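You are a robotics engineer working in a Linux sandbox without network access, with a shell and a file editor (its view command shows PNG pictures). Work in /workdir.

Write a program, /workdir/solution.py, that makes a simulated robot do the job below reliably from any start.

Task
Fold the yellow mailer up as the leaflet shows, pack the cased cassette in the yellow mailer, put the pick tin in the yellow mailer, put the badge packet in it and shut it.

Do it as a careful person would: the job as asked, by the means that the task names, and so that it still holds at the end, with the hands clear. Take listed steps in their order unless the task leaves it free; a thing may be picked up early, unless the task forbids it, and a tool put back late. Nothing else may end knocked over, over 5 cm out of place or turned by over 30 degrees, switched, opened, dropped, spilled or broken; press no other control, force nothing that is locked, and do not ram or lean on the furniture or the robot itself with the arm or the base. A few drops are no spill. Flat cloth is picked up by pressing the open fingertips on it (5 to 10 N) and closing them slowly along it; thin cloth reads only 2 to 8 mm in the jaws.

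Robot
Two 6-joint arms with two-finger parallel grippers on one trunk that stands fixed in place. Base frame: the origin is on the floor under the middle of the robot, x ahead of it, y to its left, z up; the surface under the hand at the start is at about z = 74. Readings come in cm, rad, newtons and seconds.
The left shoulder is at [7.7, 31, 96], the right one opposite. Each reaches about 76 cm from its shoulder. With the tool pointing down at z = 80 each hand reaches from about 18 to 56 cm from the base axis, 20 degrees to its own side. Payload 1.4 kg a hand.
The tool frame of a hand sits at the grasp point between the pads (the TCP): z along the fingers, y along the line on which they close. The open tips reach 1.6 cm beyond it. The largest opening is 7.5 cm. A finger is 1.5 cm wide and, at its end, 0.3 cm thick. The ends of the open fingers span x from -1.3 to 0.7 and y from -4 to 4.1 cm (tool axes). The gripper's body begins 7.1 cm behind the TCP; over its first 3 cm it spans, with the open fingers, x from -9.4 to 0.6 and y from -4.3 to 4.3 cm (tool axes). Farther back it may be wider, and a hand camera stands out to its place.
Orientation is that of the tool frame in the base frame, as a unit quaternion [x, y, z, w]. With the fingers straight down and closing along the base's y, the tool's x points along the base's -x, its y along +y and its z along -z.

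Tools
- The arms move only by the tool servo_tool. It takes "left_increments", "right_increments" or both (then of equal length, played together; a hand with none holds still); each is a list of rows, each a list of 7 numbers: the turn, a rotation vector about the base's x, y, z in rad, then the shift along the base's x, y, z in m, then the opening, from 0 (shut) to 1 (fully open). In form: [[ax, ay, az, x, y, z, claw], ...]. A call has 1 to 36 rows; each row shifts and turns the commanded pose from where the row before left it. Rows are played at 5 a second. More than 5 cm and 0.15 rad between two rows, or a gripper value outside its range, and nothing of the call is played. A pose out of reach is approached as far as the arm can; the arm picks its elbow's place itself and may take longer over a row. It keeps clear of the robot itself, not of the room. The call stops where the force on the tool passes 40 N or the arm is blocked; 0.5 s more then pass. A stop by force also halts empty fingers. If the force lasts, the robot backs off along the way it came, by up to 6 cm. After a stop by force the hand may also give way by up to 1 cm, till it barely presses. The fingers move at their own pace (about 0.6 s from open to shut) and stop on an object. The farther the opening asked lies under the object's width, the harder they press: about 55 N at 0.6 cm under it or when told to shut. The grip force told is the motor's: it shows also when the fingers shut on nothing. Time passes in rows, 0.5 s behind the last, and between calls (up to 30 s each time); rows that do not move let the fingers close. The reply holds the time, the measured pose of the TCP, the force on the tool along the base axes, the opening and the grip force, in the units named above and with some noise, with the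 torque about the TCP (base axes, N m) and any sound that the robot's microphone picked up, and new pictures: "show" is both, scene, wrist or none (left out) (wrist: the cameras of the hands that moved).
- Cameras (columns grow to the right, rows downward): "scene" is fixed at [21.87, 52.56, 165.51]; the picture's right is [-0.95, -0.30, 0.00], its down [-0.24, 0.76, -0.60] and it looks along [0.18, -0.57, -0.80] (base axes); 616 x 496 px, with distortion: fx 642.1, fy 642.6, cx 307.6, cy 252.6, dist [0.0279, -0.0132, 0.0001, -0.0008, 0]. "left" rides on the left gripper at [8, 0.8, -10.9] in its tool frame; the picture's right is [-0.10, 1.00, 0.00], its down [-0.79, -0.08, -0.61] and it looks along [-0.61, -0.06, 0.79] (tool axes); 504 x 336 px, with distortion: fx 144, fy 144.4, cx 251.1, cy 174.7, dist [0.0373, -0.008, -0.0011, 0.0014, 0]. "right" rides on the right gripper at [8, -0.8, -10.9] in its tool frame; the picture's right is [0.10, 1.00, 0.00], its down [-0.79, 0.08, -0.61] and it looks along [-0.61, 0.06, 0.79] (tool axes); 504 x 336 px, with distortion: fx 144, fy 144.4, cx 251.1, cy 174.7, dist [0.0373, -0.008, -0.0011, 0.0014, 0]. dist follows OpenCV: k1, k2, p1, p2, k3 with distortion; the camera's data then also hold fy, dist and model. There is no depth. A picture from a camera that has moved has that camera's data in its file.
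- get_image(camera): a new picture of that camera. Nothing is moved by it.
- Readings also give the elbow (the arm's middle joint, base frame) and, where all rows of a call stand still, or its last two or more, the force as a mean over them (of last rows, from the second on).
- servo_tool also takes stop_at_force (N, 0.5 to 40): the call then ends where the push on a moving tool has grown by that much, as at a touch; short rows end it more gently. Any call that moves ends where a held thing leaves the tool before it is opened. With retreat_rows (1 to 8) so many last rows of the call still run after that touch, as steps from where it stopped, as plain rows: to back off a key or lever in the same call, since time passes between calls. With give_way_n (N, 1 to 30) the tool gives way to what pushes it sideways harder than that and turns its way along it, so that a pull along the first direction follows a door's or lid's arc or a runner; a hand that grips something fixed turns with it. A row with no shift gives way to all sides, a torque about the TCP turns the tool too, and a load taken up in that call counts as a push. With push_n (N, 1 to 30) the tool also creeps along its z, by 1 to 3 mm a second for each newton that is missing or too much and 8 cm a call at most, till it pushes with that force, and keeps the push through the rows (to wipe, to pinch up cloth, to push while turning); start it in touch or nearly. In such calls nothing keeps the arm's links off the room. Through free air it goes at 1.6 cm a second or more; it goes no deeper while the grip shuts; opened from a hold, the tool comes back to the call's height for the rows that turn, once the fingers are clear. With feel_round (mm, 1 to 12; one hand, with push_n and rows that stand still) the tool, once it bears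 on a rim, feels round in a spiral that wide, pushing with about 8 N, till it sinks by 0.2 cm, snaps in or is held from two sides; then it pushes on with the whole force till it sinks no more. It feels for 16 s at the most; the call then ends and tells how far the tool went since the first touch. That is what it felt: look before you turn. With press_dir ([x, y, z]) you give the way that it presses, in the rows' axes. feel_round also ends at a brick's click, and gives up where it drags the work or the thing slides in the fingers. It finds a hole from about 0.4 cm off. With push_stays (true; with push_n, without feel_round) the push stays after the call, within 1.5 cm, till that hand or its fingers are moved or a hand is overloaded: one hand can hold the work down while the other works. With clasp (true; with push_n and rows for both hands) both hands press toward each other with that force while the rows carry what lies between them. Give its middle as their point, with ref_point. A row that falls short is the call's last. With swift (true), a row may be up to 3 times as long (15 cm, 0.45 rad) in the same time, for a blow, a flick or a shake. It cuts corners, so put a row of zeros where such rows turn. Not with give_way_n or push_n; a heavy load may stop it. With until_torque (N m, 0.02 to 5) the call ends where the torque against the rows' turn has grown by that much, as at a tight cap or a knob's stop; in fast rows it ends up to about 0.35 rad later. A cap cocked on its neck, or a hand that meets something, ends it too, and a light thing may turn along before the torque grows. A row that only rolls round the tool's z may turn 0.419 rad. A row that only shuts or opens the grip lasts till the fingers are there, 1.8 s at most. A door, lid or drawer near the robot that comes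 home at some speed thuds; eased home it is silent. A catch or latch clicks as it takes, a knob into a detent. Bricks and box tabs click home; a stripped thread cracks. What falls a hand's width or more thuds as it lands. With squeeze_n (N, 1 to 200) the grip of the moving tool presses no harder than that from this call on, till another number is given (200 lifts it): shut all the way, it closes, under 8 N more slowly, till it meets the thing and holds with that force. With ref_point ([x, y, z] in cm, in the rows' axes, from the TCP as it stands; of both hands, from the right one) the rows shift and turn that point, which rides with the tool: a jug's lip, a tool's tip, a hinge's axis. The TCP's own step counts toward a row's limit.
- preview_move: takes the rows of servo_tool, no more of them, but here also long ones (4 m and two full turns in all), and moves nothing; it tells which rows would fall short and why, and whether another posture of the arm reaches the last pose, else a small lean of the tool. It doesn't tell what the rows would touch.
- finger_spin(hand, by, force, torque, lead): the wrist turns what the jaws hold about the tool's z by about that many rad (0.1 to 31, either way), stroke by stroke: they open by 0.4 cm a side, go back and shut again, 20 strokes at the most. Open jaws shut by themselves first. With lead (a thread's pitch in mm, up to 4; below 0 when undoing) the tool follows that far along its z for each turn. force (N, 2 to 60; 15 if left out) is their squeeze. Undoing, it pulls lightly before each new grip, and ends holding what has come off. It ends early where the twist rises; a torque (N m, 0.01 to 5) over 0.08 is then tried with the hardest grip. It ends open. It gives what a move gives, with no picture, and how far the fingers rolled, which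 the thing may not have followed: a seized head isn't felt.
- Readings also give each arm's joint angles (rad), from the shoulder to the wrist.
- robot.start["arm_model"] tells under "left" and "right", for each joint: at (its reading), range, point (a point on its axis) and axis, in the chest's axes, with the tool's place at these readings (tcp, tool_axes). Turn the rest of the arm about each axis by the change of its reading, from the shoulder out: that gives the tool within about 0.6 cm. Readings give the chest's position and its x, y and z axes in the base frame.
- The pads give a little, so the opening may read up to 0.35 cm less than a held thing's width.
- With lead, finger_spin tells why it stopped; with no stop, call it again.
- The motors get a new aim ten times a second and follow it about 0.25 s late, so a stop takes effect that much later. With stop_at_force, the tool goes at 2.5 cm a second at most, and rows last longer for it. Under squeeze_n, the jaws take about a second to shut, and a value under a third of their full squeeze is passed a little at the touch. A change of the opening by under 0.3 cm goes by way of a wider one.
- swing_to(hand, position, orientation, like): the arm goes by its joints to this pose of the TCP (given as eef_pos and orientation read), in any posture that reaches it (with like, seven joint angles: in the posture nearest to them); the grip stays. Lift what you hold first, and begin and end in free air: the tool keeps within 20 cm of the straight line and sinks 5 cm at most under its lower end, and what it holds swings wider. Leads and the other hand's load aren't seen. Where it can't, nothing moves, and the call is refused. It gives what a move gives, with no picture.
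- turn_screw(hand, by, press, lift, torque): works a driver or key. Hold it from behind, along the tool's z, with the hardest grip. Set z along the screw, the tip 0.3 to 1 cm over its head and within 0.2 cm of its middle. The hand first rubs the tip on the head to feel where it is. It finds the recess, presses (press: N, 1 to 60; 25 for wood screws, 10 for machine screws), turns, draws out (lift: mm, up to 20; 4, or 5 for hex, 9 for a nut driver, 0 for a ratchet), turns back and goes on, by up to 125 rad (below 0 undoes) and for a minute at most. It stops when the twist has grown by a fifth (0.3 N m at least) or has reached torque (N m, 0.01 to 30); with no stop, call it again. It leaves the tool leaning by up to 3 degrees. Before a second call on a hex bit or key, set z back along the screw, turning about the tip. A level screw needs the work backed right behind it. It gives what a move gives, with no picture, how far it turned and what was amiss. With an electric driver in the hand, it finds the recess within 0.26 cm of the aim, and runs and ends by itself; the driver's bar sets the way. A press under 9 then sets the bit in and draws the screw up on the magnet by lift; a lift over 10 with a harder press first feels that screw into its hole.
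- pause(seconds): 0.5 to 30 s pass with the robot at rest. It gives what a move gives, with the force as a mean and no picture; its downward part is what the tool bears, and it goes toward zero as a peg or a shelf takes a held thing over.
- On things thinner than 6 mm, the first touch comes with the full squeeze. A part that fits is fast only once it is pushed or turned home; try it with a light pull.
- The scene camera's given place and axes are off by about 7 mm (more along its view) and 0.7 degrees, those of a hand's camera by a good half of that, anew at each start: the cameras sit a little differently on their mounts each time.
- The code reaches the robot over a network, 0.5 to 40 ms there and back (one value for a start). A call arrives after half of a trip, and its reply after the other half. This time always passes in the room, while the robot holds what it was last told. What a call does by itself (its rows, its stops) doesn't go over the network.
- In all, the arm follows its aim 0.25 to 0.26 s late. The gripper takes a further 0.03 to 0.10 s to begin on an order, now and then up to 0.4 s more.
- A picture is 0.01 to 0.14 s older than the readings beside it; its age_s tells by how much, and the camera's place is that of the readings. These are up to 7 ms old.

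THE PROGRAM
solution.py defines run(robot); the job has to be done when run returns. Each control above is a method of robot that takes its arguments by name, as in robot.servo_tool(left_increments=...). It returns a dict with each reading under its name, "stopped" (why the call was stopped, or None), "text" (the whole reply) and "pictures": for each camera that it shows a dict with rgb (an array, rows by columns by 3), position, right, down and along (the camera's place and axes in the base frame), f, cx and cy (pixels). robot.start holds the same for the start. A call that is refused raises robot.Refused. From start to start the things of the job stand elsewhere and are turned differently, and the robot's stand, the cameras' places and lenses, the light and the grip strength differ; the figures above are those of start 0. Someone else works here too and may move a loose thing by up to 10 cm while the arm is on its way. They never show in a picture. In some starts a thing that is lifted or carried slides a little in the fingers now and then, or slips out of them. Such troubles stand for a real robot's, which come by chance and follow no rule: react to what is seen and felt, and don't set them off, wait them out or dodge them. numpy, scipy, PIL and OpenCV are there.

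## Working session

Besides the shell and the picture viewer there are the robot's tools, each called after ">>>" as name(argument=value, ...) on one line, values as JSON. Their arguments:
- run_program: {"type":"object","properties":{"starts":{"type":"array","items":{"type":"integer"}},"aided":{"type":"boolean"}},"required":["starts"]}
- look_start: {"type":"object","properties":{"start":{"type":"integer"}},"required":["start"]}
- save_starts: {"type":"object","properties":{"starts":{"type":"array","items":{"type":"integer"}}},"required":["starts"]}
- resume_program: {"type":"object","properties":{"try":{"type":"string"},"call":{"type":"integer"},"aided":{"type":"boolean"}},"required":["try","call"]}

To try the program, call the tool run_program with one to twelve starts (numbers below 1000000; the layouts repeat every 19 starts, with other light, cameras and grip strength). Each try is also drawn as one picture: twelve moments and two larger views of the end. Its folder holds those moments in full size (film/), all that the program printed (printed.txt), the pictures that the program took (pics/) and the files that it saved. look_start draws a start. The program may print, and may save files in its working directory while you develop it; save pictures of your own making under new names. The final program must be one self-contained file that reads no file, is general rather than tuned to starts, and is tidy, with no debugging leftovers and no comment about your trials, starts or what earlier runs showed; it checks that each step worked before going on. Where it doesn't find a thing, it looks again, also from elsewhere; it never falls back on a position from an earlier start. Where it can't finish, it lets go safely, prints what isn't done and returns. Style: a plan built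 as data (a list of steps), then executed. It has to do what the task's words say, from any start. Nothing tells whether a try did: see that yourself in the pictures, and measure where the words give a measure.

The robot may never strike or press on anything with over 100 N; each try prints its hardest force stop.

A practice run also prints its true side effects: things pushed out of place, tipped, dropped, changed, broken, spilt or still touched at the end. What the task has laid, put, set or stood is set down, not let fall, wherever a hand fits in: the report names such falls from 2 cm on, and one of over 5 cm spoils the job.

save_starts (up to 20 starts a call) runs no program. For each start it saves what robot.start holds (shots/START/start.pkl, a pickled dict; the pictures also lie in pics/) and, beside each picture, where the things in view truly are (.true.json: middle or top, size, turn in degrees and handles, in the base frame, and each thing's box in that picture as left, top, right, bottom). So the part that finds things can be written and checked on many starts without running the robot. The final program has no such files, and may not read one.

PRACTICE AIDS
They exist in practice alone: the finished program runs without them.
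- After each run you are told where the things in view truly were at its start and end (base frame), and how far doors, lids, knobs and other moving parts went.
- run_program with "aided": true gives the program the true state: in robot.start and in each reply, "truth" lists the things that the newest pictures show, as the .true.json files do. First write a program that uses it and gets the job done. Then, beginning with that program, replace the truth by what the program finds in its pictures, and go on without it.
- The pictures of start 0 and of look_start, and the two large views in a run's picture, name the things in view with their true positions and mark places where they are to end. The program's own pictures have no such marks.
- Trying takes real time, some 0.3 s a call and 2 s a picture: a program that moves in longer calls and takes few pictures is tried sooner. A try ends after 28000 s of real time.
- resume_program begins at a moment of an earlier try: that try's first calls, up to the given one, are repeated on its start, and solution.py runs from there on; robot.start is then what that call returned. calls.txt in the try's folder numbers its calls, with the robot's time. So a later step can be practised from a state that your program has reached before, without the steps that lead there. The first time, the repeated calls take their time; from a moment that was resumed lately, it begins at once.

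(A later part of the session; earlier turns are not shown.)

```bash
cd /workdir; cat dev/e_items.py; cat dev/x_dev.py; cat mk.sh lg.sh w.sh st.py ed.py
```

```text
# ---------------------------------------------------------------- finding the things to pack

class Item:
    """A box-shaped thing of one colour. Its frame is at its middle, with x along it and y across the grip."""

    def __init__(self, name, side, slot, sizes, hue, coloured):
        """The slot is the item's x in the box; it is coloured from its top down to the given depth."""
        self.name, self.side, self.slot, self.sizes, self.hue, self.coloured = name, side, slot, sizes, hue, coloured
        self.size, self.pose = np.array(sizes[0]), None
        self.stuck = self.lifted = self.packed = False

    def footprint(self, pose, along, across):
        """Points that cover the item at a pose, with these margins."""
        half = self.size[:2] / 2 + (along, across)
        return carry(pose, [(*(half * shares), 0) for shares in product(np.linspace(-1, 1, 7), repeat=2)])

    def covers(self, points, margin):
        return (abs(carry(invert(self.pose), points)[..., :2]) < self.size[:2] / 2 + margin).all(-1)

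    def hides(self, points, eye):
        """Which points of the table the item hides from an eye."""
        return np.any([self.covers(points + (eye - points) * height / (eye[2] - TABLE), 0.6)
                       for height in np.arange(1.0, self.size[2] + 1)], axis=0)

    def mask(self, view):
        hue, saturation, value = np.moveaxis(view.hsv, 2, 0)
        centre, width, vivid = self.hue
        vivid = np.where(view.layers[..., 2] < 400, 0.35, vivid)        # the robot's grey can be tinted
        mask = ((abs(wrap(hue - centre)) < width) & (saturation > vivid) & (value > 0.16)).astype(np.uint8)
        for contour in cv2.findContours(mask, cv2.RETR_EXTERNAL, cv2.CHAIN_APPROX_SIMPLE)[0]:
            cv2.drawContours(mask, [contour], 0, 1, cv2.FILLED)
        return cv2.morphologyEx(mask, cv2.MORPH_CLOSE, np.ones((3, 3), np.uint8)) > 0

    def area_in_box(self, view, box, reach):
        """How many square cm of the item's colour a picture shows in the box, from its front wall to this y."""
        rows, columns = np.nonzero(self.mask(view))
        if not len(rows):
            return 0.0
        eye, rays = carry(invert(box), view.eye), view.rays(np.c_[columns, rows])
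        local = rays @ box[:3, :3]
        rim, floor = ((z - eye[2]) / np.minimum(local[:, 2:], -1e-3) for z in (7.4, 1.9))
        inside = (abs(eye + rim * local)[:, :2] < (8.4, 5.8)).all(1) & ((eye + floor * local)[:, 1] < reach)
        return np.sum(((floor[:, 0] / view.lens[0, 0]) ** 2 * (rays @ view.pose[:3, 2]) ** 3)[inside])

    def evidence(self, view, mask, centre):
        """Rays through the unhidden pixels round a place, and which of these pixels have the item's colour."""
        distance = np.linalg.norm(centre - view.eye)
        corners = view.pixels(centre + 0.62 * self.size[0] * np.array(list(product((-1, 1), repeat=3))))
        corners = corners[corners[:, 0] > -5e3]
        if len(corners) < 4:
            return np.zeros((0, 3)), np.zeros(0, bool)
        low, high = (np.clip(edge, 0, mask.shape[::-1]).astype(int) for edge in (corners.min(0), corners.max(0)))
        stride = 1 + int(np.sqrt(np.prod(high - low) / 4000))
        rows, columns = np.mgrid[low[1]:high[1]:stride, low[0]:high[0]:stride].reshape(2, -1)
        shown = (view.layers[rows, columns, 2] > distance + 3) | mask[rows, columns]
        rows, columns = rows[shown], columns[shown]
        rays = view.rays(np.c_[columns, rows]) if len(rows) else np.zeros((0, 3))
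        near = np.linalg.norm(np.cross(rays, centre - view.eye), axis=1) < 0.5 * self.size[0] + 3.5
        return rays[near], mask[rows, columns][near]

    def overlap(self, pose, samples):
        """Intersection over union of the item's silhouettes and its colour."""
        high = self.size / 2
        low = np.r_[-high[:2], high[2] - min(self.coloured, self.size[2])]
        shared, total = 0, 0
        for eye, rays, coloured in samples:
            origin, local = carry(invert(pose), eye), rays @ pose[:3, :3] + 1e-9
            a, b = (low - origin) / local, (high - origin) / local
            enter = np.minimum(a, b)
            hit = enter.max(1) < np.maximum(a, b).min(1)
            counted = ~(hit & (enter.argmax(1) == 2) & (self.size[2] > self.size[1]))
            shared += np.sum(hit & coloured & counted)
            total += np.sum((hit | coloured) & counted)
        return shared / (total + 40)

    def fit(self, views, pose, turns=(0,)):
        """Shifts and turns a pose till the silhouettes match; returns the match and the pose."""
        samples = [(view.eye, *self.evidence(view, self.mask(view), pose[:3, 3])) for view in views]
        moves = [sign * move for move in np.diag([1, 1, 0, 0, 0, 0.2])[[0, 1, 5]] for sign in (1, -1)]
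        results = []
        for angle in turns:
            best = pose @ frame(rotation=turn(Z, angle))
            match, step = self.overlap(best, samples), 1.0
            while step > 0.06:
                trials = [best @ nudge(step * move) for move in moves]
                matches = [self.overlap(trial, samples) for trial in trials]
                if max(matches) > match:
                    match, best = max(matches), trials[np.argmax(matches)]
                else:
                    step /= 2
            results.append((match, best))
        return max(results, key=lambda result: result[0])

    def search(self, views):
        """Looks over the item's side of the table for it, resting any way it can; returns the best match."""
        best = (0.0, None, self.size)
        for size in self.sizes:
            self.size, places = np.array(size), []
            for view in views:
                _, _, stats, centres = cv2.connectedComponentsWithStats(self.mask(view).astype(np.uint8))
                for area, ray in zip(stats[1:, 4], view.rays(centres)[1:]):
                    distance = (TABLE + size[2] / 2 - view.eye[2]) / min(ray[2], -1e-3)
                    place = view.eye + distance * ray
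                    extent = area * (distance / view.lens[0, 0]) ** 2 * (ray @ view.pose[:3, 2]) ** 3
                    if area > 25 and 3 < extent < 130 and 12 < place[0] < 85 and -60 < SIDES[self.side] * place[1] < 15:
                        places.append((extent, place))
            tried = []
            for _, place in sorted(places, key=lambda entry: -entry[0]):
                if len(tried) < 4 and all(np.linalg.norm(place - other) > 3 for other in tried):
                    tried.append(place)
                    found = (*self.fit(views, frame(place), (0, 45, 90, 135)), self.size)
                    best = max(best, found, key=lambda entry: entry[0])
        match, self.pose, self.size = best
        return match


def things_to_pack():
    return [Item("cased cassette", "right", -1.5, [(10.9, 1.7, 6.9), (10.9, 6.9, 1.7)], (200, 22, 0.19), 7),
            Item("pick tin", "left", 3.2, [(7.1, 4.7, 1.6)], (-6, 16, 0.27), 0.6),
            Item("badge packet", "left", -3.1, [(7.0, 5.0, 1.6)], (145, 53, 0.13), 7)]


# ---------------------------------------------------------------- free room on the table

class Room:
    """A map, in cells of half a cm, of where the table is free of everything but the things of the job."""

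    CELL, CORNER, SHAPE = 0.5, np.array([10.0, -60.0]), (160, 240)

    def __init__(self, views, mailer, items):
        ground = np.dstack([*np.mgrid[:self.SHAPE[0], :self.SHAPE[1]] * self.CELL + self.CORNER[:, None, None],
                            np.full(self.SHAPE, TABLE)])
        busy, seen = 0, 0
        for view in views:
            pixels, distance = view.pixels(ground), np.linalg.norm(ground - view.eye, axis=2)
            layers, hsv = view.sample(pixels), view.sample(pixels, view.hsv)
            hidden = np.any([item.hides(ground, view.eye) for item in items], axis=0) | (layers[..., 2] < distance)
            shown = cv2.erode((~hidden).astype(np.uint8), np.ones((5, 5), np.uint8))
            contrast = cv2.morphologyEx(layers[..., 1], cv2.MORPH_GRADIENT, np.ones((3, 3), np.uint8))
            weight = shown * (view.lens[0, 0] / distance) ** 2 * (view.eye[2] - TABLE) / distance
            busy, seen = busy + weight * ((contrast > 0.13) | (hsv[..., 1] > 0.3)), seen + weight
        plain = (seen > 0) & (busy < 0.5 * seen)
        blank = mailer.covers(carry(invert(mailer.pose), ground))
        ours = blank | np.any([item.covers(ground, 1.0) for item in items], axis=0)
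        ours = cv2.dilate(ours.astype(np.uint8), np.ones((7, 7), np.uint8)) > 0
        free = cv2.morphologyEx((plain | ours).astype(np.uint8), cv2.MORPH_OPEN, np.ones((5, 5), np.uint8))
        labels = cv2.connectedComponents(free, connectivity=4)[1]
        free = labels == np.bincount(labels[blank]).argmax()
        first = free.argmax(0)[free.any(0)]
        self.near = self.CORNER[0] + self.CELL * np.median(first)
        self.free = free & (ground[..., 0] >= self.near)
        # The table's right edge shows poorly, so only what the things stand on now is trusted.
        self.right = min(item.footprint(item.pose, 0.3, 0.3)[:, 1].min() for item in items)

    def is_free(self, points):
        cells = np.round((points[..., :2] - self.CORNER) / self.CELL).astype(int)
        cells = np.clip(cells, 0, np.array(self.SHAPE) - 1)
        return self.free[cells[..., 0], cells[..., 1]]

    def far(self, y):
        """How far ahead the table is free over the width of the lid."""
        xs = np.arange(45, 89, self.CELL)
        free = self.is_free(np.dstack(np.meshgrid(xs, y + np.arange(-9, 10))))
        return xs[np.argmax(np.r_[free.mean(0)[:-1] < 0.7, True])]
import pickle, base64, sys, time, traceback
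np.set_printoptions(precision=1, suppress=True, linewidth=200)
LOG = open('log.txt', 'w')
def log(*a):
    print(*a, file=LOG); LOG.flush()
def short(n):
    return ''.join(w[0] for w in n.split()) if ' ' in n else n
def plain(v):
    if isinstance(v, np.ndarray): return ('nd', v.tolist())
    if isinstance(v, dict): return {k: plain(x) for k, x in v.items()}
    if isinstance(v, np.generic): return v.item()
    if isinstance(v, (list, tuple)): return type(v)(plain(x) for x in v)
    return v
def unplain(v):
    if isinstance(v, tuple) and len(v) == 2 and v[0] == 'nd': return np.array(v[1])
    if isinstance(v, dict): return {k: unplain(x) for k, x in v.items()}
    if isinstance(v, (list, tuple)): return type(v)(unplain(x) for x in v)
    return v
class Spy:
    def __init__(s, robot):
        s.real, s.start, s.Refused, s.calls, s.pics, s.job = robot, robot.start, robot.Refused, 0, 0, None
        s.truth, s.shown, s.t, s.lastpics, s.looks = {}, {}, 0, {}, []
        s.take(robot.start)
    def take(s, r):
        for t in r.get('truth') or []: s.truth[t['name']] = t
        s.t = r.get('time_s', s.t)
    def angles(s):
        return {k[14:].replace(' flap', ''): t['now'] for k, t in s.truth.items() if 'now' in t and k.startswith('yellow')}
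    def pose(s):
        m = s.truth.get('yellow mailer')
        return m and np.array([*m['centre'], m['yaw'], m['tilt']])
    def where(s):
        names = [f for f in traceback.extract_stack()[:-2] if f.name not in ('play', 'move', 'go', 'grip', 'pinch', 'both', 'carry_out', 'run', 'dev_run', '<module>', '<listcomp>', 'moved', 'servo_tool', 'pause') and f.filename == log.__code__.co_filename]
        return '>'.join(f'{f.name[:12]}:{f.lineno}' for f in names[-2:])
    def moved(s, r, sides):
        s.calls += 1; s.take(r); out = f'{s.calls} t{s.t:.0f} {s.where()}'
        job = s.job
        for h in sides:
            job.hands.reading = r
            tip = carry(invert(job.mailer.pose) @ job.hands.pose(h), [0, 0, 1.6])
            lag = invert(job.mailer.pose)[:3, :3] @ gap(job.hands.read_pose(h), job.hands.command[h])[:3]
            out += f" {h[0].upper()}{tip} lag{lag} F{(invert(job.mailer.pose)[:3,:3]@r[h+'_force']).round().astype(int)} w{r[h+'_gripper_width']:.2f}" + (f" g{r[h+'_grasp_force']:.0f}" if r[h+'_gripper_width']>0.5 and r[h+'_grasp_force']>1 else '')
        out = ' '.join(out.split()).replace('[ ', '[')
        A = s.angles()
        ch = {k: v for k, v in A.items() if abs(v - s.shown.get(k, 0)) > 3}; s.shown.update(ch)
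        if ch: out += ' | ' + ' '.join(f'{short(k)}={v:.0f}' for k, v in ch.items())
        p = s.pose()
        if p is not None and (abs(p - s.shown.get('M', 0)) > [0.4, 0.4, 0.4, 2, 3]).any(): s.shown['M'] = p; out += f' M{p}'
        for n in ('cased cassette', 'pick tin', 'badge packet'):
            t = s.truth.get(n)
            if t:
                p = np.array([*t['centre'], t['yaw'], t['tilt']])
                if (abs(p - s.shown.get(n, 0)) > [0.6, 0.6, 0.6, 5, 5]).any(): s.shown[n] = p; out += f' {n.split()[1]}{p}'
        for line in r['text'].splitlines():
            if 'heard' in line or 'reach' in line: out += ' !' + line.strip().replace('approached as far as the arm can: ','')[:90]
        if r['stopped']: out += ' STOP ' + str(r['stopped'])[:66]
        log(out)
        return r
    def servo_tool(s, **k):
        return s.moved(s.real.servo_tool(**k), [h for h in SIDES if h + '_increments' in k])
    def swing_to(s, **k):
        return s.moved(s.real.swing_to(**k), [k['hand']])
    def preview_move(s, **k):
        r = s.real.preview_move(**k); s.calls += 1; log('   preview', r['text'][:110]); return r
    def pause(s, **k):
        return s.moved(s.real.pause(**k), [])
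    def get_image(s, camera):
        r = s.real.get_image(camera=camera); s.calls += 1; s.pics += 1; s.take(r)
        s.lastpics[camera] = s.pics
        return r
def snapshot(job):
    spy = job.robot
    part = lambda o, *skip: {k: v for k, v in vars(o).items() if k not in skip}
    room = job.room and {**part(job.room), 'free': np.packbits(job.room.free).tobytes()}
    return plain(dict(call=spy.calls, truth=spy.truth, start={k: spy.start[k] for k in ('arm_model', 'chest position')},
                hands=part(job.hands, 'robot', 'arm', 'reading'), mailer=part(job.mailer, 'hands', 'outline'),
                items={n: part(i) for n, i in job.items.items()}, room=room, job=part(job, 'robot', 'hands', 'mailer', 'items', 'room')))
def restore(job, st):
    vars(job.hands).update(st['hands']); vars(job.mailer).update(st['mailer']); vars(job).update(st['job'])
    job.mailer.locked.add('base')
    for n, i in job.items.items(): vars(i).update(st['items'][n])
    if st['room']:
        job.room = Room.__new__(Room); vars(job.room).update(st['room'])
        job.room.free = np.unpackbits(np.frombuffer(st['room']['free'], np.uint8)).reshape(Room.SHAPE) > 0
    for h in SIDES: job.hands.arm[h].error = job.mailer.errors[job.mailer.columns(h)]
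_track = Mailer.track
def track(self, views, doubt, ranges):
    spy = self.hands.robot
    rec = dict(pics=dict(spy.lastpics), doubt=doubt, ranges=dict(ranges), call=spy.calls, truth=dict(spy.truth),
               reading={k: v for k, v in self.hands.reading.items() if k.startswith(('left', 'right'))},
               mailer={k: v for k, v in vars(self).items() if k not in ('hands', 'outline')})
    rec = plain(rec); rec['mailer']['locked'] = set(self.locked); t0 = time.process_time()
    ok = _track(self, views, doubt, ranges)
    spy.looks.append(rec); pickle.dump(spy.looks, open('looks.pkl', 'wb'), 2)
    f, c = self.support(views); A = spy.angles(); p = spy.pose()
    est = np.array([*self.pose[:3, 3], bearing(self.pose)])
    out = f'   LOOK{len(spy.looks)-1} pics..{spy.pics} {"ok" if ok else "FAILED"} {f/max(c,1):.2f}/{c} {time.process_time()-t0:.1f}s M{est}'
    if p is not None: out += f' err{np.r_[est[:2]-p[:2], wrap(est[3]-p[3])]}'
    out += ' ' + ' '.join(f'{short(k)}={v:.0f}' + (f'({A[k]:.0f})' if k in A else '') for k, v in self.folds.items() if k in ranges or abs(v - A.get(k, v)) > 6)
    log(out)
    return ok
Mailer.track = track
_search, _fit = Item.search, Item.fit
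DEPTH = [0]
def item_note(self, kind, match, pose):
    spy = SPY[0]; t = spy.truth.get(self.name)
    est = np.array([*pose[:3, 3], bearing(pose)]) if pose is not None else None
    log(f'   {kind} {self.name} pics..{spy.pics} {match:.2f} {est} size{self.size}' + (f" err{np.r_[est[:3]-t['centre'], wrap(est[3]-t['yaw'],180)]}" if t and pose is not None else ''))
def isearch(self, *a, **k):
    DEPTH[0] += 1; m = _search(self, *a, **k); DEPTH[0] -= 1; item_note(self, 'SEARCH', m, self.pose); return m
def ifit(self, *a, **k):
    r = _fit(self, *a, **k)
    if not DEPTH[0]: item_note(self, 'FIT', *r)
    return r
Item.search, Item.fit = isearch, ifit
SPY = []
_print = print
def print(*a, **k):
    _print(*a, **k)
    if 'file' not in k: log('#', *a)
def run(robot):
    st = STATE and unplain(pickle.loads(base64.b64decode(STATE)))
    spy = Spy(robot); SPY.append(spy)
    if st:
        spy.start.update(st['start']); spy.calls = st['call']; spy.truth = {**st['truth'], **spy.truth}
        spy.shown = spy.angles()
    job = spy.job = Job(spy); states = {}
    if st: restore(job, st)
    for index, step in enumerate(PLAN):
        if st and index < st['index']: continue
        states[index] = {**snapshot(job), 'index': index}; pickle.dump(states, open('states.pkl', 'wb'), 2)
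        if index >= STOP: print('stopped before', index, 't', spy.t); return
        log(f'== {index} {step.title} call {spy.calls} t {spy.t:.0f}')
        try: ok = carry_out(job, step)
        except Exception:
            print(traceback.format_exc()[-900:]); return
        if not ok: print('FAILED at', index, step.title, 't', spy.t); return
    print('ALL DONE t', spy.t)
#!/bin/bash
# mk.sh            : final program
# mk.sh dev [RUN STEP] [STOP]: with the recorder; RUN STEP resumes before that step
cd /workdir
cat dev/[a-i]_*.py > solution.py
if [ "$1" = dev ]; then
python3 - "$@" >> solution.py <<'P'
import sys,pickle,glob,base64,os
a=sys.argv[2:]
print('\nSTOP=',int(os.environ.get('STOP',99)))
if a:
    f=glob.glob(f'runs/{a[0]}*/states.pkl')[0]; s=pickle.load(open(f,'rb'))[int(a[1])]
    print('STATE=',repr(base64.b64encode(pickle.dumps(s,2)).decode())); print(f.split('/')[1],'call',s['call'],file=sys.stderr)
else: print('STATE=None')
P
cat dev/x_dev.py >> solution.py
fi
python3 -m py_compile solution.py
#!/bin/bash
# lg.sh RUN START FROM [TO]: the log of steps FROM..TO
awk -v a=$3 -v b=${4:-$3} '/^== /{on=($2>=a && $2<=b)} on' /workdir/runs/$1*_start$2/log.txt | sed -E 's/ w0\.0[0-9]//g; s/lag/d/g; s/\. / /g; s/\.\]/]/g; s/ +/ /g; s/\[ /[/g; s/ \]/]/g; s/-0([] ])/0\1/g; s/^([0-9]+) t[0-9]+ [a-z_]+:/\1 /; s/>[a-z_]+:/>/'
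#!/bin/bash
# w.sh RUN START FROM TO N: log without item noise
./lg.sh $1 $2 $3 $4 | sed -E 's/ (cassette|tin|packet)\[[^]]*\]//g; s/ STOP stopped in row/ STOP/; s/\(the readings are.*//' | cut -c1-${6:-250} | head -${5:-60}
# load the state of a run before a step: from st import *; job=load('076',68,5)
import sys,pickle,glob,json,time
for f in sorted(glob.glob('/workdir/dev/[a-i]_*.py')): exec(open(f).read())
np.set_printoptions(precision=1,suppress=True,linewidth=200)
src=open('/workdir/dev/x_dev.py').read(); exec(src[src.index('def short'):src.index('class Spy')]); exec(src[src.index('def restore'):src.index('_track =')])
def load(run,start,k):
    d=glob.glob(f'/workdir/runs/{run}*_start{start}')[0]; st=unplain(pickle.load(open(d+'/states.pkl','rb'))[k])
    s0=pickle.load(open('/workdir/shots/0/start.pkl','rb'))
    class R:
        start={**s0,**st['start']}
    job=Job(R); restore(job,st); job.truth=st['truth']; return job
def sub(f,*pairs):
    f='/workdir/dev/'+f; s=open(f).read()
    for a,b in pairs:
        assert s.count(a)==1,(f,a,s.count(a))
        s=s.replace(a,b)
    open(f,'w').write(s)
def between(f,a,b,new):
    f='/workdir/dev/'+f; s=open(f).read(); i=s.index(a); j=s.index(b,i) if b else len(s)
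    open(f,'w').write(s[:i]+new+s[j:])
```

```bash
cd /workdir; for s in 142 153 141 149; do echo "=== $s"; ./w.sh 085 $s 22 22 34 230; done
```

```text
=== 142
== 22 fold the lid's wings in call 462 t 632
 LOOK43 pics..162 ok 0.85/893 0.4s M[40.7 -1.5 73.7 -91.2] err[-0.3 -0.2 -0.2] 
466 1981 R[16.8 6.7 18.6] d[0 -0.1 -0.2] F[0 -3 -1] w4.97 L[-16.7 6.9 18.5] d[-0.1 -0.1 -0.1] F[0 -2 0] w4.95
 LOOK44 pics..165 ok 0.89/695 0.4s M[40.6 -1.5 73.9 -91.1] err[-0.4 -0.2 -0.1] 
470 1983 R[13.3 7.6 15.3] d[-0.1 -0.2 -0.4] F[0 3 1] w4.97 L[-13.4 7.6 15.2] d[0.1 0 -0.3] F[0 0 1] w4.95
471 1984 R[13.2 7 15.2] d[0 -0.2 -0.2] F[-1 -3 0] w0.21 L[-13.4 6.8 15.1] d[0.1 0 -0.1] F[0 -2 0] w0.19 | rlw=8 llw=8
472 1987 R[7.9 0.6 14.4] d[-0.2 -0.4 -0.7] F[1 2 3] w0.21 L[-7.8 0.8 14.4] d[0.1 -0.7 -0.8] F[-1 -1 0] w0.19 | rlw=93 lid=14 llw=94 !left hand out of reach, row 15 (row 15: the arm would meet the other arm; short by 0.8 cm 
 LOOK45 pics..168 ok 0.76/800 1.5s M[41 -1.5 74 -93.3] err[-0.3 -0.3 -0.3] lid=15(14) rlw=91(93) llw=92(94)
476 1998 R[7.9 0 13.9] d[-0.2 -2.2 -3.7] F[0 3 5] w0.21 L[-7.6 -0.3 13.9] d[0.4 -2.4 -4.1] F[0 0 1] w0.19 !left hand out of reach, row 2 (row 2: the arm would meet the other arm; short by 0.3 cm an
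# Trouble (fold the lid's wings in): the arms fell short with the left hand.
477 2140>2128 R[7.9 -0.1 13.6] d[0 0.1 0.3] F[0 2 1] w1.01 !right hand out of reach, row 1 (row 1: the arm would meet the other arm; short by 1.4 cm a
478 2140>2128 L[-8 1.5 17.3] d[0.5 -2.3 -3.9] F[-1 -2 0] w3.05 | rlw=51 lid=4 llw=53 tuck=41
479 2132>1055 R[22.7 -6 16.2] d[0.2 0.4 0.8] F[0 -2 -1] w4.00 L[-19.5 -6.3 20.7] d[0.6 -2.3 -3.8] F[1 -1 -1] w4.02
480 271>2238 R[22.9 -5.7 16.8] d[0 0 0.1] F[0 -2 -1] w4.00
481 271>2238 L[-18.9 -8 17] d[-0.1 -0.1 0.1] F[1 5 2] w4.02
 LOOK46 pics..171 ok 0.83/980 3.4s M[40.9 -1.4 73.8 -93.3] err[-0.3 -0.2 -0.3] lid=4(4) tuck=43(41) rlw=52(51) llw=51(53)
# Not yet done: fold the lid's wings in.
 LOOK47 pics..174 ok 0.83/977 0.5s M[40.9 -1.4 73.8 -93.3] err[-0.3 -0.2 -0.3] 
488 1981 R[13.8 0.1 18.8] d[-0.2 0 -0.3] F[1 0 1] w4.98 L[-13.6 0.1 18.8] d[0 0 -0.3] F[0 -1 1] w5.04
 LOOK48 pics..177 ok 0.81/806 0.6s M[40.8 -1.3 73.8 -93.1] err[-0.4 -0.1 -0.1] 
492 1983 R[11.4 2.5 15.1] d[-0.1 0.3 0] F[1 -2 2] w4.98 L[-11.4 2.6 15] d[0.1 0.3 0] F[0 -2 2] w5.04
493 1984 R[11.4 2.8 15.2] d[-0.1 0.1 -0.1] F[2 -1 0] w0.20 L[-11.3 2.7 15.1] d[0 0.2 0] F[0 -1 2] w0.18
494 1987 R[8 0.3 14.2] d[-0.2 -0.2 -0.5] F[1 0 5] w0.20 L[-7.7 0.5 14.2] d[0.1 -0.4 -0.5] F[-1 -1 -1] w0.20 | rlw=94 lid=15 llw=94 M[41.4 -1.1 74.2 -94 0] !left hand out of reach, row 13 (row 13: the arm would meet the other arm; 
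 LOOK49 pics..180 ok 0.76/790 1.4s M[41.1 -1.3 74 -94.9] err[-0.3 -0.2 -0.9] lid=15(15) rlw=93(94) llw=92(94)
498 1998 R[7.8 0 13.8] d[-0.2 -2.1 -3.5] F[2 3 3] w0.20 L[-7.7 -0.3 13.7] d[0.4 -2.3 -3.7] F[0 0 1] w0.20 !left hand out of reach, row 1 (row 1: the arm would meet the other arm; short by 0.4 cm an
# Trouble (fold the lid's wings in): the arms fell short with the left hand.
499 2140>2128 R[8 -0.2 13.6] d[-0.2 0.1 0.2] F[2 0 2] w0.99 | rlw=90 !right hand out of reach, row 1 (row 1: the arm would meet the other arm; short by 1.3 cm a
500 2140>2128 L[-8.1 1.4 16.9] d[0.6 -2.1 -3.7] F[-1 -2 0] w2.99 | rlw=53 lid=3 llw=54
501 2132>1055 R[22.9 -5.7 16.3] d[0.3 0.5 0.7] F[1 -5 -3] w4.01 L[-19 -7.2 20.5] d[0.5 -2.1 -3.6] F[1 1 1] w3.95
502 271>2238 R[23.1 -5.3 16.9] d[0.1 0.1 0] F[0 -6 -4] w4.01
503 271>2238 L[-18.6 -8.7 17] d[0 0 0] F[1 4 2] w3.95
 LOOK50 pics..183 ok 0.84/994 3.3s M[40.9 -1.4 73.8 -94.8] err[-0.4 -0.2 -0.8] lid=3(3) tuck=43(41) rlw=55(53) llw=51(54)
# Not yet done: fold the lid's wings in.
 LOOK51 pics..186 ok 0.84/995 0.6s M[40.9 -1.4 73.8 -94.8] err[-0.4 -0.2 -0.8] 
=== 153
== 22 fold the lid's wings in call 470 t 617
 LOOK45 pics..168 ok 0.79/1033 0.4s M[40.8 -1.3 73.7 -91.2] err[0 0.4 -0.2] rwt=90(81) riw=90(98)
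474 1981 R[16.3 6.5 18.2] d[0.5 0.4 0.1] F[0 -1 0] w5.00 L[-16.7 6.7 18.6] d[-0.1 0.2 -0.3] F[0 -1 0] w5.02
 LOOK46 pics..171 ok 0.83/874 0.7s M[40.8 -1.4 73.9 -91] err[0 0.3 0] rwt=90(81) riw=90(98)
478 1983 R[13 7.4 15.2] d[0.3 0.1 -0.3] F[0 -1 0] w5.00 L[-13.3 7.4 15] d[0 0.2 -0.2] F[-1 2 1] w5.02
479 1984 R[12.8 6.8 15.1] d[0.4 0.2 -0.1] F[0 -2 1] w0.22 L[-13.1 6.8 15.1] d[-0.1 0.2 -0.2] F[0 -1 0] w0.21 | rlw=7 llw=8
480 1987 R[7.8 0.6 14.5] d[-0.2 -0.4 -0.9] F[0 1 3] w0.22 L[-8.1 1.3 14.5] d[0.5 -1.2 -1] F[-1 -1 0] w0.17 | rlw=88 llw=96 lid=13 M[40.9 -1 74.2 -95 0] !left hand out of reach, row 15 (row 15: the arm would meet the other arm; sho
 LOOK47 pics..174 ok 0.70/780 1.8s M[40.8 -0.6 74 -95.2] err[-0.1 0.4 -0.2] lid=13(13) rwt=90(81) riw=90(98) rlw=88(88) llw=95(96)
 preview every row is in reach
485 1994 L[-7.6 0.5 14.3] d[0.6 -1.1 -1] F[1 1 -1] w0.17
 preview right hand would fall short: row 1 (row 1: the arm would meet the other arm; short by 0.7 cm and 0.105 rad; no
 preview right hand would fall short: row 1 (row 1: the arm would meet the other arm; short by 0.4 cm and 0.052 rad; no
 preview every row is in reach
489 1994 R[8.4 1 14.4] d[-0.3 -0.3 -0.9] F[3 -1 2] w0.22
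 LOOK48 pics..177 ok 0.70/772 1.6s M[40.8 -0.6 74 -95.1] err[-0.1 0.4 -0.1] lid=12(13) rwt=90(81) riw=90(98) rlw=88(89) llw=95(96)
 preview every row is in reach
494 1994 L[-7.6 0.4 14.4] d[0.6 -1.1 -1] F[1 1 0] w0.17
 preview right hand would fall short: row 1 (row 1: the arm would meet the other arm; short by 0.8 cm and 0.105 rad; no
 preview right hand would fall short: row 1 (row 1: the arm would meet the other arm; short by 0.4 cm and 0.052 rad; no
 preview every row is in reach
498 1994 R[8.4 1 14.4] d[-0.4 -0.3 -0.8] F[2 -1 1] w0.22
 LOOK49 pics..180 ok 0.70/769 1.7s M[40.8 -0.6 74 -95] err[-0.1 0.4 0] lid=12(13) rwt=90(81) riw=90(98) rlw=89(89) llw=95(96)
502 1998 R[8.3 0.8 14.3] d[-0.9 -2 -3.7] F[1 2 4] w0.22 L[-7.5 0.4 14.2] d[0.2 -3.5 -4.3] F[0 0 0] w0.17 !left hand out of reach, row 1 (row 1: the arm would meet the other arm; short by 0.6 cm an
# Trouble (fold the lid's wings in): the arms fell short with the left hand.
503 2140>2128 R[8.3 0.7 14.1] d[0 0.1 0.2] F[2 0 2] w0.78 !right hand out of reach, row 1 (row 1: the arm would meet the other arm; short by 1.1 cm a
504 2140>2128 L[-7.5 2.6 18.4] d[0.2 -3.2 -4.4] F[0 -2 0] w3.01 | rlw=84 llw=56 lid=-1 tuck=36
505 2132>1055 R[23.5 -5 16.7] d[0.3 0.1 0.4] F[-1 -3 -1] w4.00 L[-17.7 -5.7 21.8] d[0 -3.4 -4.4] F[-1 -7 -4] w3.98 | rlw=52 M[40.8 -0.6 74.1 -98 0]
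506 271>2238 R[23.8 -4.9 17] d[0 0.1 0] F[0 -2 -1] w4.00
507 271>2238 L[-18.1 -8.5 16.8] d[0.1 -0.1 0.1] F[1 3 2] w3.98
 LOOK50 pics..183 ok 0.79/911 3.4s M[40.7 -0.3 73.8 -97.7] err[-0.1 0.3 0.3] lid=-1(-1) tuck=38(36) rwt=90(81) riw=90(98) rlw=52(52) llw=57(56)
# Not yet done: fold the lid's wings in.
 LOOK51 pics..186 ok 0.79/917 0.6s M[40.7 -0.3 73.8 -97.7] err[-0.1 0.3 0.3] rwt=90(81) riw=90(98)
 LOOK52 pics..189 ok 0.79/917 0.6s M[40.7 -0.3 73.8 -97.7] err[-0.1 0.3 0.3] rwt=90(81) riw=90(98)
517 1879>1747 L[-8.9 0.7 11.2] d[-0.1 -0.1 -0.2] F[-4 -4 0] w3.39
=== 141
== 22 fold the lid's wings in call 520 t 678
 LOOK51 pics..191 ok 0.78/1039 0.5s M[40.8 -1.2 73.7 -90.8] err[-0.6 0.2 0.2] 
524 1981 R[16.6 6.5 18.4] d[0.2 0 -0.1] F[-1 -2 -1] w5.02 L[-16.7 6.5 18.5] d[-0.1 0 -0.2] F[1 -3 0] w4.96
 LOOK52 pics..194 ok 0.85/720 0.4s M[40.6 -1.3 73.9 -90.9] err[-0.8 0.1 0.1] 
528 1983 R[13.2 7.4 15.1] d[0 0 -0.2] F[0 -2 1] w5.02 L[-13.2 7.4 15.3] d[0 0 -0.4] F[0 0 1] w4.96
529 1984 R[13.2 6.7 15] d[0.1 -0.1 0] F[-1 -2 0] w0.19 L[-13.2 6.6 15.2] d[-0.1 0 -0.2] F[-1 -2 0] w0.17 | llw=8 rlw=8
530 1987 R[7.9 0.3 14] d[-0.1 -0.1 -0.3] F[1 0 2] w0.19 L[-7.7 0.2 14.1] d[0 0 -0.4] F[-1 0 0] w0.17 | llw=95 rlw=93 lid=18
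 LOOK53 pics..197 ok 0.76/762 1.5s M[40.5 -1.1 74 -92.1] err[-1 0.2 0.9] lid=17(18) rlw=91(93) llw=95(95)
534 1998 R[7.8 0.3 13.7] d[-0.1 -1.8 -2.8] F[1 2 4] w0.19 L[-7.6 -0.1 13.8] d[-0.3 -2.3 -3.1] F[-1 0 -1] w0.17 !left hand out of reach, row 1 (row 1: the arm would meet the other arm; short by 0.4 cm an
# Trouble (fold the lid's wings in): the arms fell short with the left hand.
535 2140>2128 R[8 0.2 13.5] d[-0.2 0.1 0.2] F[2 2 2] w1.01 | rlw=89 !right hand out of reach, row 1 (row 1: the arm would meet the other arm; short by 1.1 cm a
536 2140>2128 L[-7.7 1.3 16.5] d[0 -2.2 -2.8] F[-2 -1 0] w2.98 | llw=82 rlw=51 tuck=43 lid=4
537 2132>1055 R[23.1 -6 16.5] d[0.1 0.4 0.5] F[0 -2 -1] w4.00 L[-18.2 -5.2 20.6] d[-0.5 -2.4 -3] F[-2 -6 -2] w3.99 | llw=54
538 271>2238 R[23.1 -5.6 17] d[0.1 0 0] F[1 -1 -2] w4.00
539 271>2238 L[-18.8 -7.2 17] d[0 0 0.1] F[2 4 1] w3.99
 LOOK54 pics..200 ok 0.78/1039 3.3s M[40.8 -1 73.7 -92.5] err[-0.7 0.1 0.5] lid=4(4) tuck=44(43) rlw=51(51) llw=51(54)
# Not yet done: fold the lid's wings in.
 LOOK55 pics..203 ok 0.78/1038 0.6s M[40.8 -1 73.7 -92.5] err[-0.7 0.1 0.5] 
546 1981 R[13.8 0.1 18.7] d[-0.1 0 -0.1] F[1 0 1] w5.00 L[-13.7 0.2 18.7] d[0 -0.1 -0.2] F[0 0 0] w4.98
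 LOOK56 pics..206 ok 0.77/906 0.4s M[40.7 -0.9 73.8 -92.6] err[-0.8 0.2 0.4] 
550 1983 R[11.6 2.7 15.1] d[-0.2 0.2 0] F[0 -1 -2] w5.00 L[-11.5 2.7 14.9] d[0.2 0.2 0.1] F[-2 -2 1] w4.98
551 1984 R[11.5 2.7 15] d[-0.1 0.2 0] F[0 0 0] w0.22 L[-11.4 2.9 15] d[0.1 0 0.1] F[-1 -1 0] w0.25
552 1987 R[7.7 0 13.7] d[0 0.1 0] F[-1 1 1] w0.22 L[-7.7 0.1 13.8] d[0 0 -0.1] F[-1 1 1] w0.25 | llw=95 rlw=94 lid=18 M[41.7 -1 74.2 -94 0]
 LOOK57 pics..209 ok 0.77/728 1.6s M[40.6 -0.7 74 -93.1] err[-1.1 0.3 0.9] lid=18(18) rlw=93(94) llw=95(95)
556 1998 R[7.8 -1.3 11.2] d[0 0 0.1] F[1 1 1] w0.22 L[-7.5 -1.3 11.3] d[-0.1 -0.1 -0.1] F[0 2 2] w0.25
557 2001>1960 R[15 -4.9 13.7] d[0.2 0.1 -0.2] F[-5 2 -3] w2.52 | rlw=87 lid=36
558 1961>1055 R[23.5 -5.4 17.3] d[0.1 0.2 -0.2] F[0 -5 -3] w4.00
559 2002 R[2.4 -1 22.4] d[0.1 0.1 -0.1] F[3 -3 -3]
560 2003 R[2.5 -1.9 18.7] d[0 -0.1 -0.4] F[-3 4 3] | tuck=50
561 2004>1960 L[-15.1 -5.1 13.3] d[0 0.1 0.2] F[2 2 -4] w2.52 | llw=87
562 1961>1055 L[-18.3 -7.5 17.1] d[0 0 0] F[-1 -1 -1] w3.97
563 2005 R[2.5 -6.3 11.3] d[0 -0.1 -0.8] F[0 1 2] | tuck=61 lid=68
564 2006 R[2.5 -6.5 19.2] d[0 0 0.3] F[2 -1 -2] | tuck=44 lid=46
565 2007>1055 R[23.5 -5.4 17.1] d[0.1 0.2 0] F[-3 5 2] w4.01 L[-18.3 -7.4 17.1] d[0 -0.1 0] F[0 -1 -1] w3.97
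=== 149
== 22 fold the lid's wings in call 471 t 629
 LOOK46 pics..175 ok 0.83/1021 0.5s M[41.2 -0.9 73.8 -90.5] err[-0.4 0.5 0.5] 
475 1981 R[17 6.3 18.2] d[-0.2 0.1 0.1] F[-2 -2 0] w4.97 L[-16.9 6.5 18.6] d[0.1 0 -0.2] F[1 -1 0] w4.96
 LOOK47 pics..178 ok 0.87/797 0.4s M[41.1 -1 73.9 -90.4] err[-0.5 0.4 0.6] 
479 1983 R[13.7 7.2 15] d[-0.4 0.1 -0.1] F[-1 1 1] w4.97 L[-13.3 7.6 15.3] d[0 -0.2 -0.3] F[-1 -1 1] w4.96
480 1984 R[13.5 6.6 14.9] d[-0.3 0.1 0] F[0 0 1] w0.20 L[-13.3 6.9 15.1] d[0.1 -0.2 -0.2] F[0 -3 0] w0.18 | llw=9 rlw=7
481 1987 R[7.9 -0.1 13.8] d[-0.2 0.2 -0.1] F[4 -1 0] w0.20 L[-7.6 0.6 14.2] d[-0.1 -0.5 -0.6] F[0 2 4] w0.18 | llw=95 lid=16 rlw=92 !left hand out of reach, row 15 (row 15: the arm would meet the other arm; short by 0.4 cm 
 LOOK48 pics..181 ok 0.77/833 1.4s M[41.4 -1 74.1 -92.5] err[-0.5 0.4 -0.5] lid=15(16) rlw=92(92) llw=94(95)
485 1998 R[7.8 -0.6 13.5] d[-0.2 -1.7 -3] F[-3 2 1] w0.20 L[-7.6 -0.5 13.9] d[-0.1 -2.5 -3.8] F[3 4 2] w0.18 !left hand out of reach, row 1 (row 1: the arm would meet the other arm; short by 0.3 cm an
# Trouble (fold the lid's wings in): the arms fell short with the left hand.
486 2140>2128 R[8.2 -0.6 13.3] d[-0.3 0 0.2] F[2 1 2] w0.99 | rlw=88 !right hand out of reach, row 1 (row 1: the arm would meet the other arm; short by 1.1 cm a
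487 2140>2128 L[-7.8 1.3 17] d[0.2 -2.4 -3.5] F[-2 -1 0] w2.98 | llw=53 lid=3 rlw=50 M[41.9 -2.3 74.1 -92 0]
488 2132>1055 R[23.1 -6.8 16.6] d[0.2 0.2 0.4] F[0 -5 -3] w4.01 L[-18.7 -6.2 20.6] d[0.1 -2.6 -3.6] F[-1 0 0] w3.96
489 271>2238 R[23.2 -6.6 16.9] d[0 0.1 0.1] F[0 -1 -2] w4.01
490 271>2238 L[-18.7 -8.3 16.8] d[0 -0.1 0] F[1 3 1] w3.96
 LOOK49 pics..184 ok 0.83/993 3.5s M[41.4 -1.9 73.9 -91.8] err[-0.5 0.4 0.2] lid=2(3) tuck=47(44) rlw=51(50) llw=55(53)
# Not yet done: fold the lid's wings in.
 LOOK50 pics..187 ok 0.83/992 0.7s M[41.4 -1.9 73.9 -91.8] err[-0.5 0.4 0.2] 
497 1981 R[13.9 0.3 18.7] d[-0.1 0.1 0] F[0 -1 1] w5.01 L[-13.2 -0.1 18.8] d[0 0 -0.1] F[0 -3 0] w4.99
 LOOK51 pics..190 ok 0.81/932 0.8s M[41.4 -1.9 73.9 -91.8] err[-0.5 0.4 0.2] 
501 1983 R[11.7 2.8 15] d[-0.3 0.2 0.1] F[2 -2 2] w5.01 L[-11.2 2.5 15.2] d[0.1 0.3 0] F[0 -3 0] w4.99
502 1984 R[11.6 2.9 15.1] d[-0.2 0.1 0.1] F[0 -1 0] w0.20 L[-11.1 2.6 15.2] d[0 0.2 0] F[1 0 1] w0.19
503 1987 R[7.8 0.1 14] d[0 -0.1 -0.2] F[0 1 2] w0.20 L[-7.9 0.4 14] d[0.2 -0.4 -0.3] F[-1 -2 0] w0.19 | llw=94 lid=16 rlw=93 !left hand out of reach, row 13 (row 13: the arm would meet the other arm; short by 0.5 cm 
 LOOK52 pics..193 ok 0.76/809 1.5s M[41.8 -1.6 74.1 -93.5] err[-0.4 0.5 -0.5] lid=15(16) rlw=92(93) llw=93(94)
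507 1998 R[7.8 -0.4 13.6] d[0.1 -1.9 -3.1] F[0 1 2] w0.20 L[-7.8 -0.5 13.6] d[0.5 -2.3 -3.4] F[3 1 0] w0.19 !left hand out of reach, row 1 (row 1: the arm would meet the other arm; short by 0.4 cm an
# Trouble (fold the lid's wings in): the arms fell short with the left hand.
508 2140>2128 R[8 -0.5 13.2] d[-0.2 0.1 0.4] F[2 1 2] w1.00 | rlw=88 !right hand out of reach, row 1 (row 1: the arm would meet the other arm; short by 1.2 cm a
509 2140>2128 L[-7.9 1 16.7] d[0.3 -2.1 -3.5] F[-1 -2 0] w2.98 | llw=55 lid=4 rlw=53
510 2132>1055 R[23.1 -6.8 16.3] d[-0.4 0.4 0.7] F[0 -5 -3] w4.00 L[-19.2 -7.3 20.5] d[0.2 -2.2 -3.5] F[0 -5 -2] w3.96
511 271>2238 R[22.8 -6.4 16.9] d[-0.1 0 0.1] F[2 -5 -3] w4.00
512 271>2238 L[-19.2 -9 16.7] d[0 0 0.1] F[-1 1 2] w3.96
 LOOK53 pics..196 ok 0.83/1006 3.3s M[41.6 -1.5 73.9 -93.8] err[-0.5 0.4 0.2] lid=4(4) tuck=45(42) rlw=54(53) llw=57(55)
# Not yet done: fold the lid's wings in.
 LOOK54 pics..199 ok 0.82/1010 0.5s M[41.6 -1.5 73.9 -93.7] err[-0.5 0.4 0.3] 
```

```bash
cd /workdir; cat dev/a_kin.py | sed -n 60,181p; sed -n 1,75p dev/d_sight.py
```

```text
def blend(a, b, share):
    twist = spin_vector(b[:3, :3] @ a[:3, :3].T)
    return frame(a[:3, 3] + share * (b[:3, 3] - a[:3, 3]), spin(share * twist) @ a[:3, :3])


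def gap(a, b):
    """Shift and rotation vector that lead from pose a to pose b."""
    return np.r_[b[:3, 3] - a[:3, 3], spin_vector(b[:3, :3] @ a[:3, :3].T)]


def lever(arm):
    """Maps a small shift and turn at one point to the shift and turn at another, this far from it."""
    matrix = np.eye(6)
    matrix[:3, 3:] = [[0, arm[2], -arm[1]], [-arm[2], 0, arm[0]], [arm[1], -arm[0], 0]]
    return matrix


def wrap(degrees, period=360):
    return (degrees + period / 2) % period - period / 2


def heading(degrees):
    return np.array([np.cos(np.radians(degrees)), np.sin(np.radians(degrees)), 0.0])


def bearing(pose):
    """The heading of a pose's x axis."""
    return np.degrees(np.arctan2(pose[1, 0], pose[0, 0]))


def level(pose):
    """The pose set down flat on the table."""
    return frame((*pose[:2, 3], TABLE), turn(Z, bearing(pose)))


def attitude(yaw, lean=0.0, toward=0.0):
    """Tool axes: fingers down, the hand's back toward yaw, then the fingers leant toward a heading."""
    return turn(heading(toward - 90), lean) @ turn(Z, yaw) @ np.diag([-1.0, 1.0, -1.0])


# ---------------------------------------------------------------- arm model

class Kinematics:
    """An arm's chain, with small unknown errors at every link and at the camera's mount."""

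    JOINTS = [0, 1, 3, 4, 5, 6]
    WRIST = np.array([-4.4, 0.0, -16.7])
    SPREAD = np.r_[[0.6] * 3, np.radians([0.65] * 3),                       # the arm's foot
                   [0.14] * 18,                                             # link lengths
                   np.radians([0.45, 0.45, 0.45, 2.0, 2.0, 2.0]),           # joint zeros
                   [0.3] * 3, np.radians([0.35] * 3)]                       # camera mount

    def __init__(self, model, chest):
        self.zero = np.array(model["at"])[self.JOINTS]
        self.limits = np.array(model["range"])[self.JOINTS]
        self.points = np.array(model["point"])[self.JOINTS] + chest
        self.axes = np.array([unit(model["axis"][j]) for j in self.JOINTS])
        tool = Rotation.from_matrix(np.array(model["tool_axes"]).T).as_matrix()
        self.tool = frame(model["tcp"] + chest, tool)
        self.error = np.zeros(len(self.SPREAD))
        self.sense = np.sign(self.axes[0, 2])

    def links(self, q):
        """Nominal joint points, joint axes, link rotations and the tool's pose."""
        pose, points, axes, rotations = np.eye(4), [], [], []
        for point, axis, angle in zip(self.points, self.axes, np.degrees(q - self.zero)):
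            pose = pose @ about(point, axis, angle)
            points.append(carry(pose, point))
            axes.append(pose[:3, :3] @ axis)
            rotations.append(pose[:3, :3])
        return np.array(points), np.array(axes), rotations, pose @ self.tool

    def nominal(self, q):
        return self.links(q)[3]

    def sensitivity(self, q):
        """The nominal tool pose, and how each error parameter shifts and turns it."""
        points, axes, rotations, tool = self.links(q)
        tcp = tool[:3, 3]
        slope = np.zeros((6, len(self.SPREAD)))
        slope[:, :6] = lever(tcp - points[0])
        slope[:3, 6:24] = np.hstack(rotations)
        slope[:, 24:30] = np.r_[np.cross(axes, tcp - points).T, axes.T]
        return tool, slope

    def actual(self, pose):
        """Where the tool truly is when it reads this pose."""
        offset = self.sensitivity(self.solve(pose)[0])[1] @ self.error
        return frame(pose[:3, 3] + offset[:3], spin(offset[3:]) @ pose[:3, :3])

    def solve(self, pose):
        """Joint angles for a nominal pose, and the room left to the nearest joint limit (rad)."""
        wrist = carry(pose, self.WRIST) - self.points[0]
        azimuth = np.arctan2(wrist[1], wrist[0])
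        local = spin(-azimuth * Z) @ pose[:3, :3]
        pitch = np.arctan2(-local[2, 2], local[0, 2])
        sway = np.arcsin(np.clip(local[1, 2], -1, 1))
        bent = spin(pitch * Y) @ spin(sway * Z) @ spin(np.pi / 2 * Y)
        twist = bent.T @ local
        roll = np.arctan2(twist[1, 0], twist[0, 0])
        out = np.hypot(*wrist[:2]) - 2.0 - 7.3 * np.cos(pitch)
        up = wrist[2] + self.points[0, 2] - self.points[1, 2] + 7.3 * np.sin(pitch)
        upper, fore, crook = 26.4, 25.22, 0.2402
        cosine = (out ** 2 + up ** 2 - upper ** 2 - fore ** 2) / (2 * upper * fore)
        bend = np.arccos(np.clip(cosine, -1, 1))
        shoulder = np.arctan2(out, up) - np.arctan2(fore * np.sin(bend), upper + fore * np.cos(bend))
        elbow = bend + crook
        q = np.array([self.sense * azimuth, shoulder, elbow, pitch - shoulder - elbow + np.pi / 2,
                      np.pi / 2 - self.sense * sway, self.sense * roll])
        room = min((q - self.limits[:, 0]).min(), (self.limits[:, 1] - q).min(), 2 * (0.96 - cosine))
        return q, room

    def command_for(self, pose):
        """The pose to command so that the tool truly gets to this one."""
        command = pose
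        for _ in range(2):
            offset = self.sensitivity(self.solve(command)[0])[1] @ self.error
            command = frame(pose[:3, 3] - offset[:3], spin(-offset[3:]) @ pose[:3, :3])
        return command



# ---------------------------------------------------------------- pictures

def beads(*rods):
    """Rows of (x, y, z, radius) strung along rods, each given by its two end balls."""
    return np.vstack([np.linspace(a, b, 2 + int(np.linalg.norm(np.subtract(a, b)[:3]) / min(a[3], b[3])))
                      for a, b in rods])


def arm_balls(arm, pose, opening):
    """Balls that cover an arm whose tool is at this pose."""
    joints, axes = arm.links(arm.solve(arm.command_for(pose))[0])[:2]
    motor = joints[4] + 6.5 * np.sign(arm.axes[4, 0]) * axes[4]
    links = beads(*[([*a, 6.0], [*b, 5.5]) for a, b in zip(joints[:3], joints[1:4])],
                  ([*joints[3], 4.5], [*motor, 4.5]), ([*joints[4], 4.0], [*motor, 4.5]))
    rods = [((-4.4, 0, -11, 3.6), (-4.4, 0, -21, 4.0)), ((0, 0, -11, 1.2), (8, 0, -11, 1.2)),
            ((8, -0.8, -11, 2.2), (8, 0.8, -11, 2.2))]
    rods += [((x, -3.6, -8.3, 2.3), (x, 3.6, -8.3, 2.3)) for x in (-1, -4.4, -7.8)]
    rods += [((0, sign * (opening / 2 + 0.2), 1.1, 1.0), (x, sign * (opening / 2 + 1.3), -6.2, 2.0))
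             for sign in (-1, 1) for x in (-0.5, -3.5, -6.5)]
    hand = beads(*rods)
    return np.vstack([links, np.c_[carry(pose, hand[:, :3]), hand[:, 3]]])


def robot_balls(hands):
    """Balls that cover the robot, to tell which parts of a picture it hides."""
    shelf = beads(*[((x, -40, 83.2, 4.8), (x, 40, 83.2, 4.8)) for x in (12.7, 6, -1)])
    return np.vstack([shelf, *[arm_balls(hands.arm[side], hands.pose(side), hands.width(side)) for side in SIDES]])


class View:
    """A picture with its camera, and how the errors of arms and mounts displace that camera."""

    COARSE = 4

    def __init__(self, picture, slope, errors, balls):
        self.rgb = cv2.GaussianBlur(picture["rgb"].astype(np.float32), (0, 0), 0.6)
        self.given = frame(picture["position"], np.c_[picture["right"], picture["down"], picture["along"]])
        self.lens = np.array([[picture["f"], 0, picture["cx"]], [0, picture["fy"], picture["cy"]], [0, 0, 1]])
        self.dist = np.array(picture["dist"], float)
        self.slope = slope
        self.displace(slope @ errors)
        green, blue = self.rgb[..., 1], self.rgb[..., 2]
        yellow = (np.minimum(green, self.rgb[..., 0]) - blue) / (green + 12)
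        self.layers = np.dstack([yellow, np.log(green + 12), self.clear_range(balls)])
        some = self.rgb[::6, ::6].reshape(-1, 3)
        grey = some[(some.min(1) > 0.62 * some.max(1)) & (some.min(1) > 50) & (some.max(1) < 245)]
        white = np.median(np.r_[grey / grey[:, 1:2], np.ones((20, 3))], 0)
        self.hsv = cv2.cvtColor((self.rgb / white / 255).astype(np.float32), cv2.COLOR_RGB2HSV)

    def displace(self, six):
        self.pose = frame(self.given[:3, 3] + six[:3], spin(six[3:]) @ self.given[:3, :3])
        self.eye = self.pose[:3, 3]

    def rays(self, pixels):
        flat = cv2.undistortPoints(np.asarray(pixels, float).reshape(-1, 1, 2), self.lens, self.dist)[:, 0]
        rays = np.c_[flat, np.ones(len(flat))] @ self.pose[:3, :3].T
        return rays / np.linalg.norm(rays, axis=1, keepdims=True)

    def pixels(self, points):
        """Where points show in the picture; far outside it if they are not in front of the lens."""
        local = carry(invert(self.pose), points)
        depth = np.maximum(local[..., 2], 1e-3)
        x, y = local[..., 0] / depth, local[..., 1] / depth
        k1, k2, p1, p2, _ = self.dist
        r2 = x * x + y * y
        radial = 1 + k1 * r2 + k2 * r2 * r2
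        flat = np.stack([x * radial + 2 * p1 * x * y + p2 * (r2 + 2 * x * x),
                         y * radial + 2 * p2 * x * y + p1 * (r2 + 2 * y * y)], -1)
        limit = 1.1 * np.sum((self.lens[:2, 2] / self.lens[0, 0]) ** 2)
        return np.where((r2 < limit)[..., None], flat * np.diag(self.lens)[:2] + self.lens[:2, 2], -1e4)

    def clear_range(self, balls):
        """For each pixel, how far the camera sees before the robot is in the way."""
```

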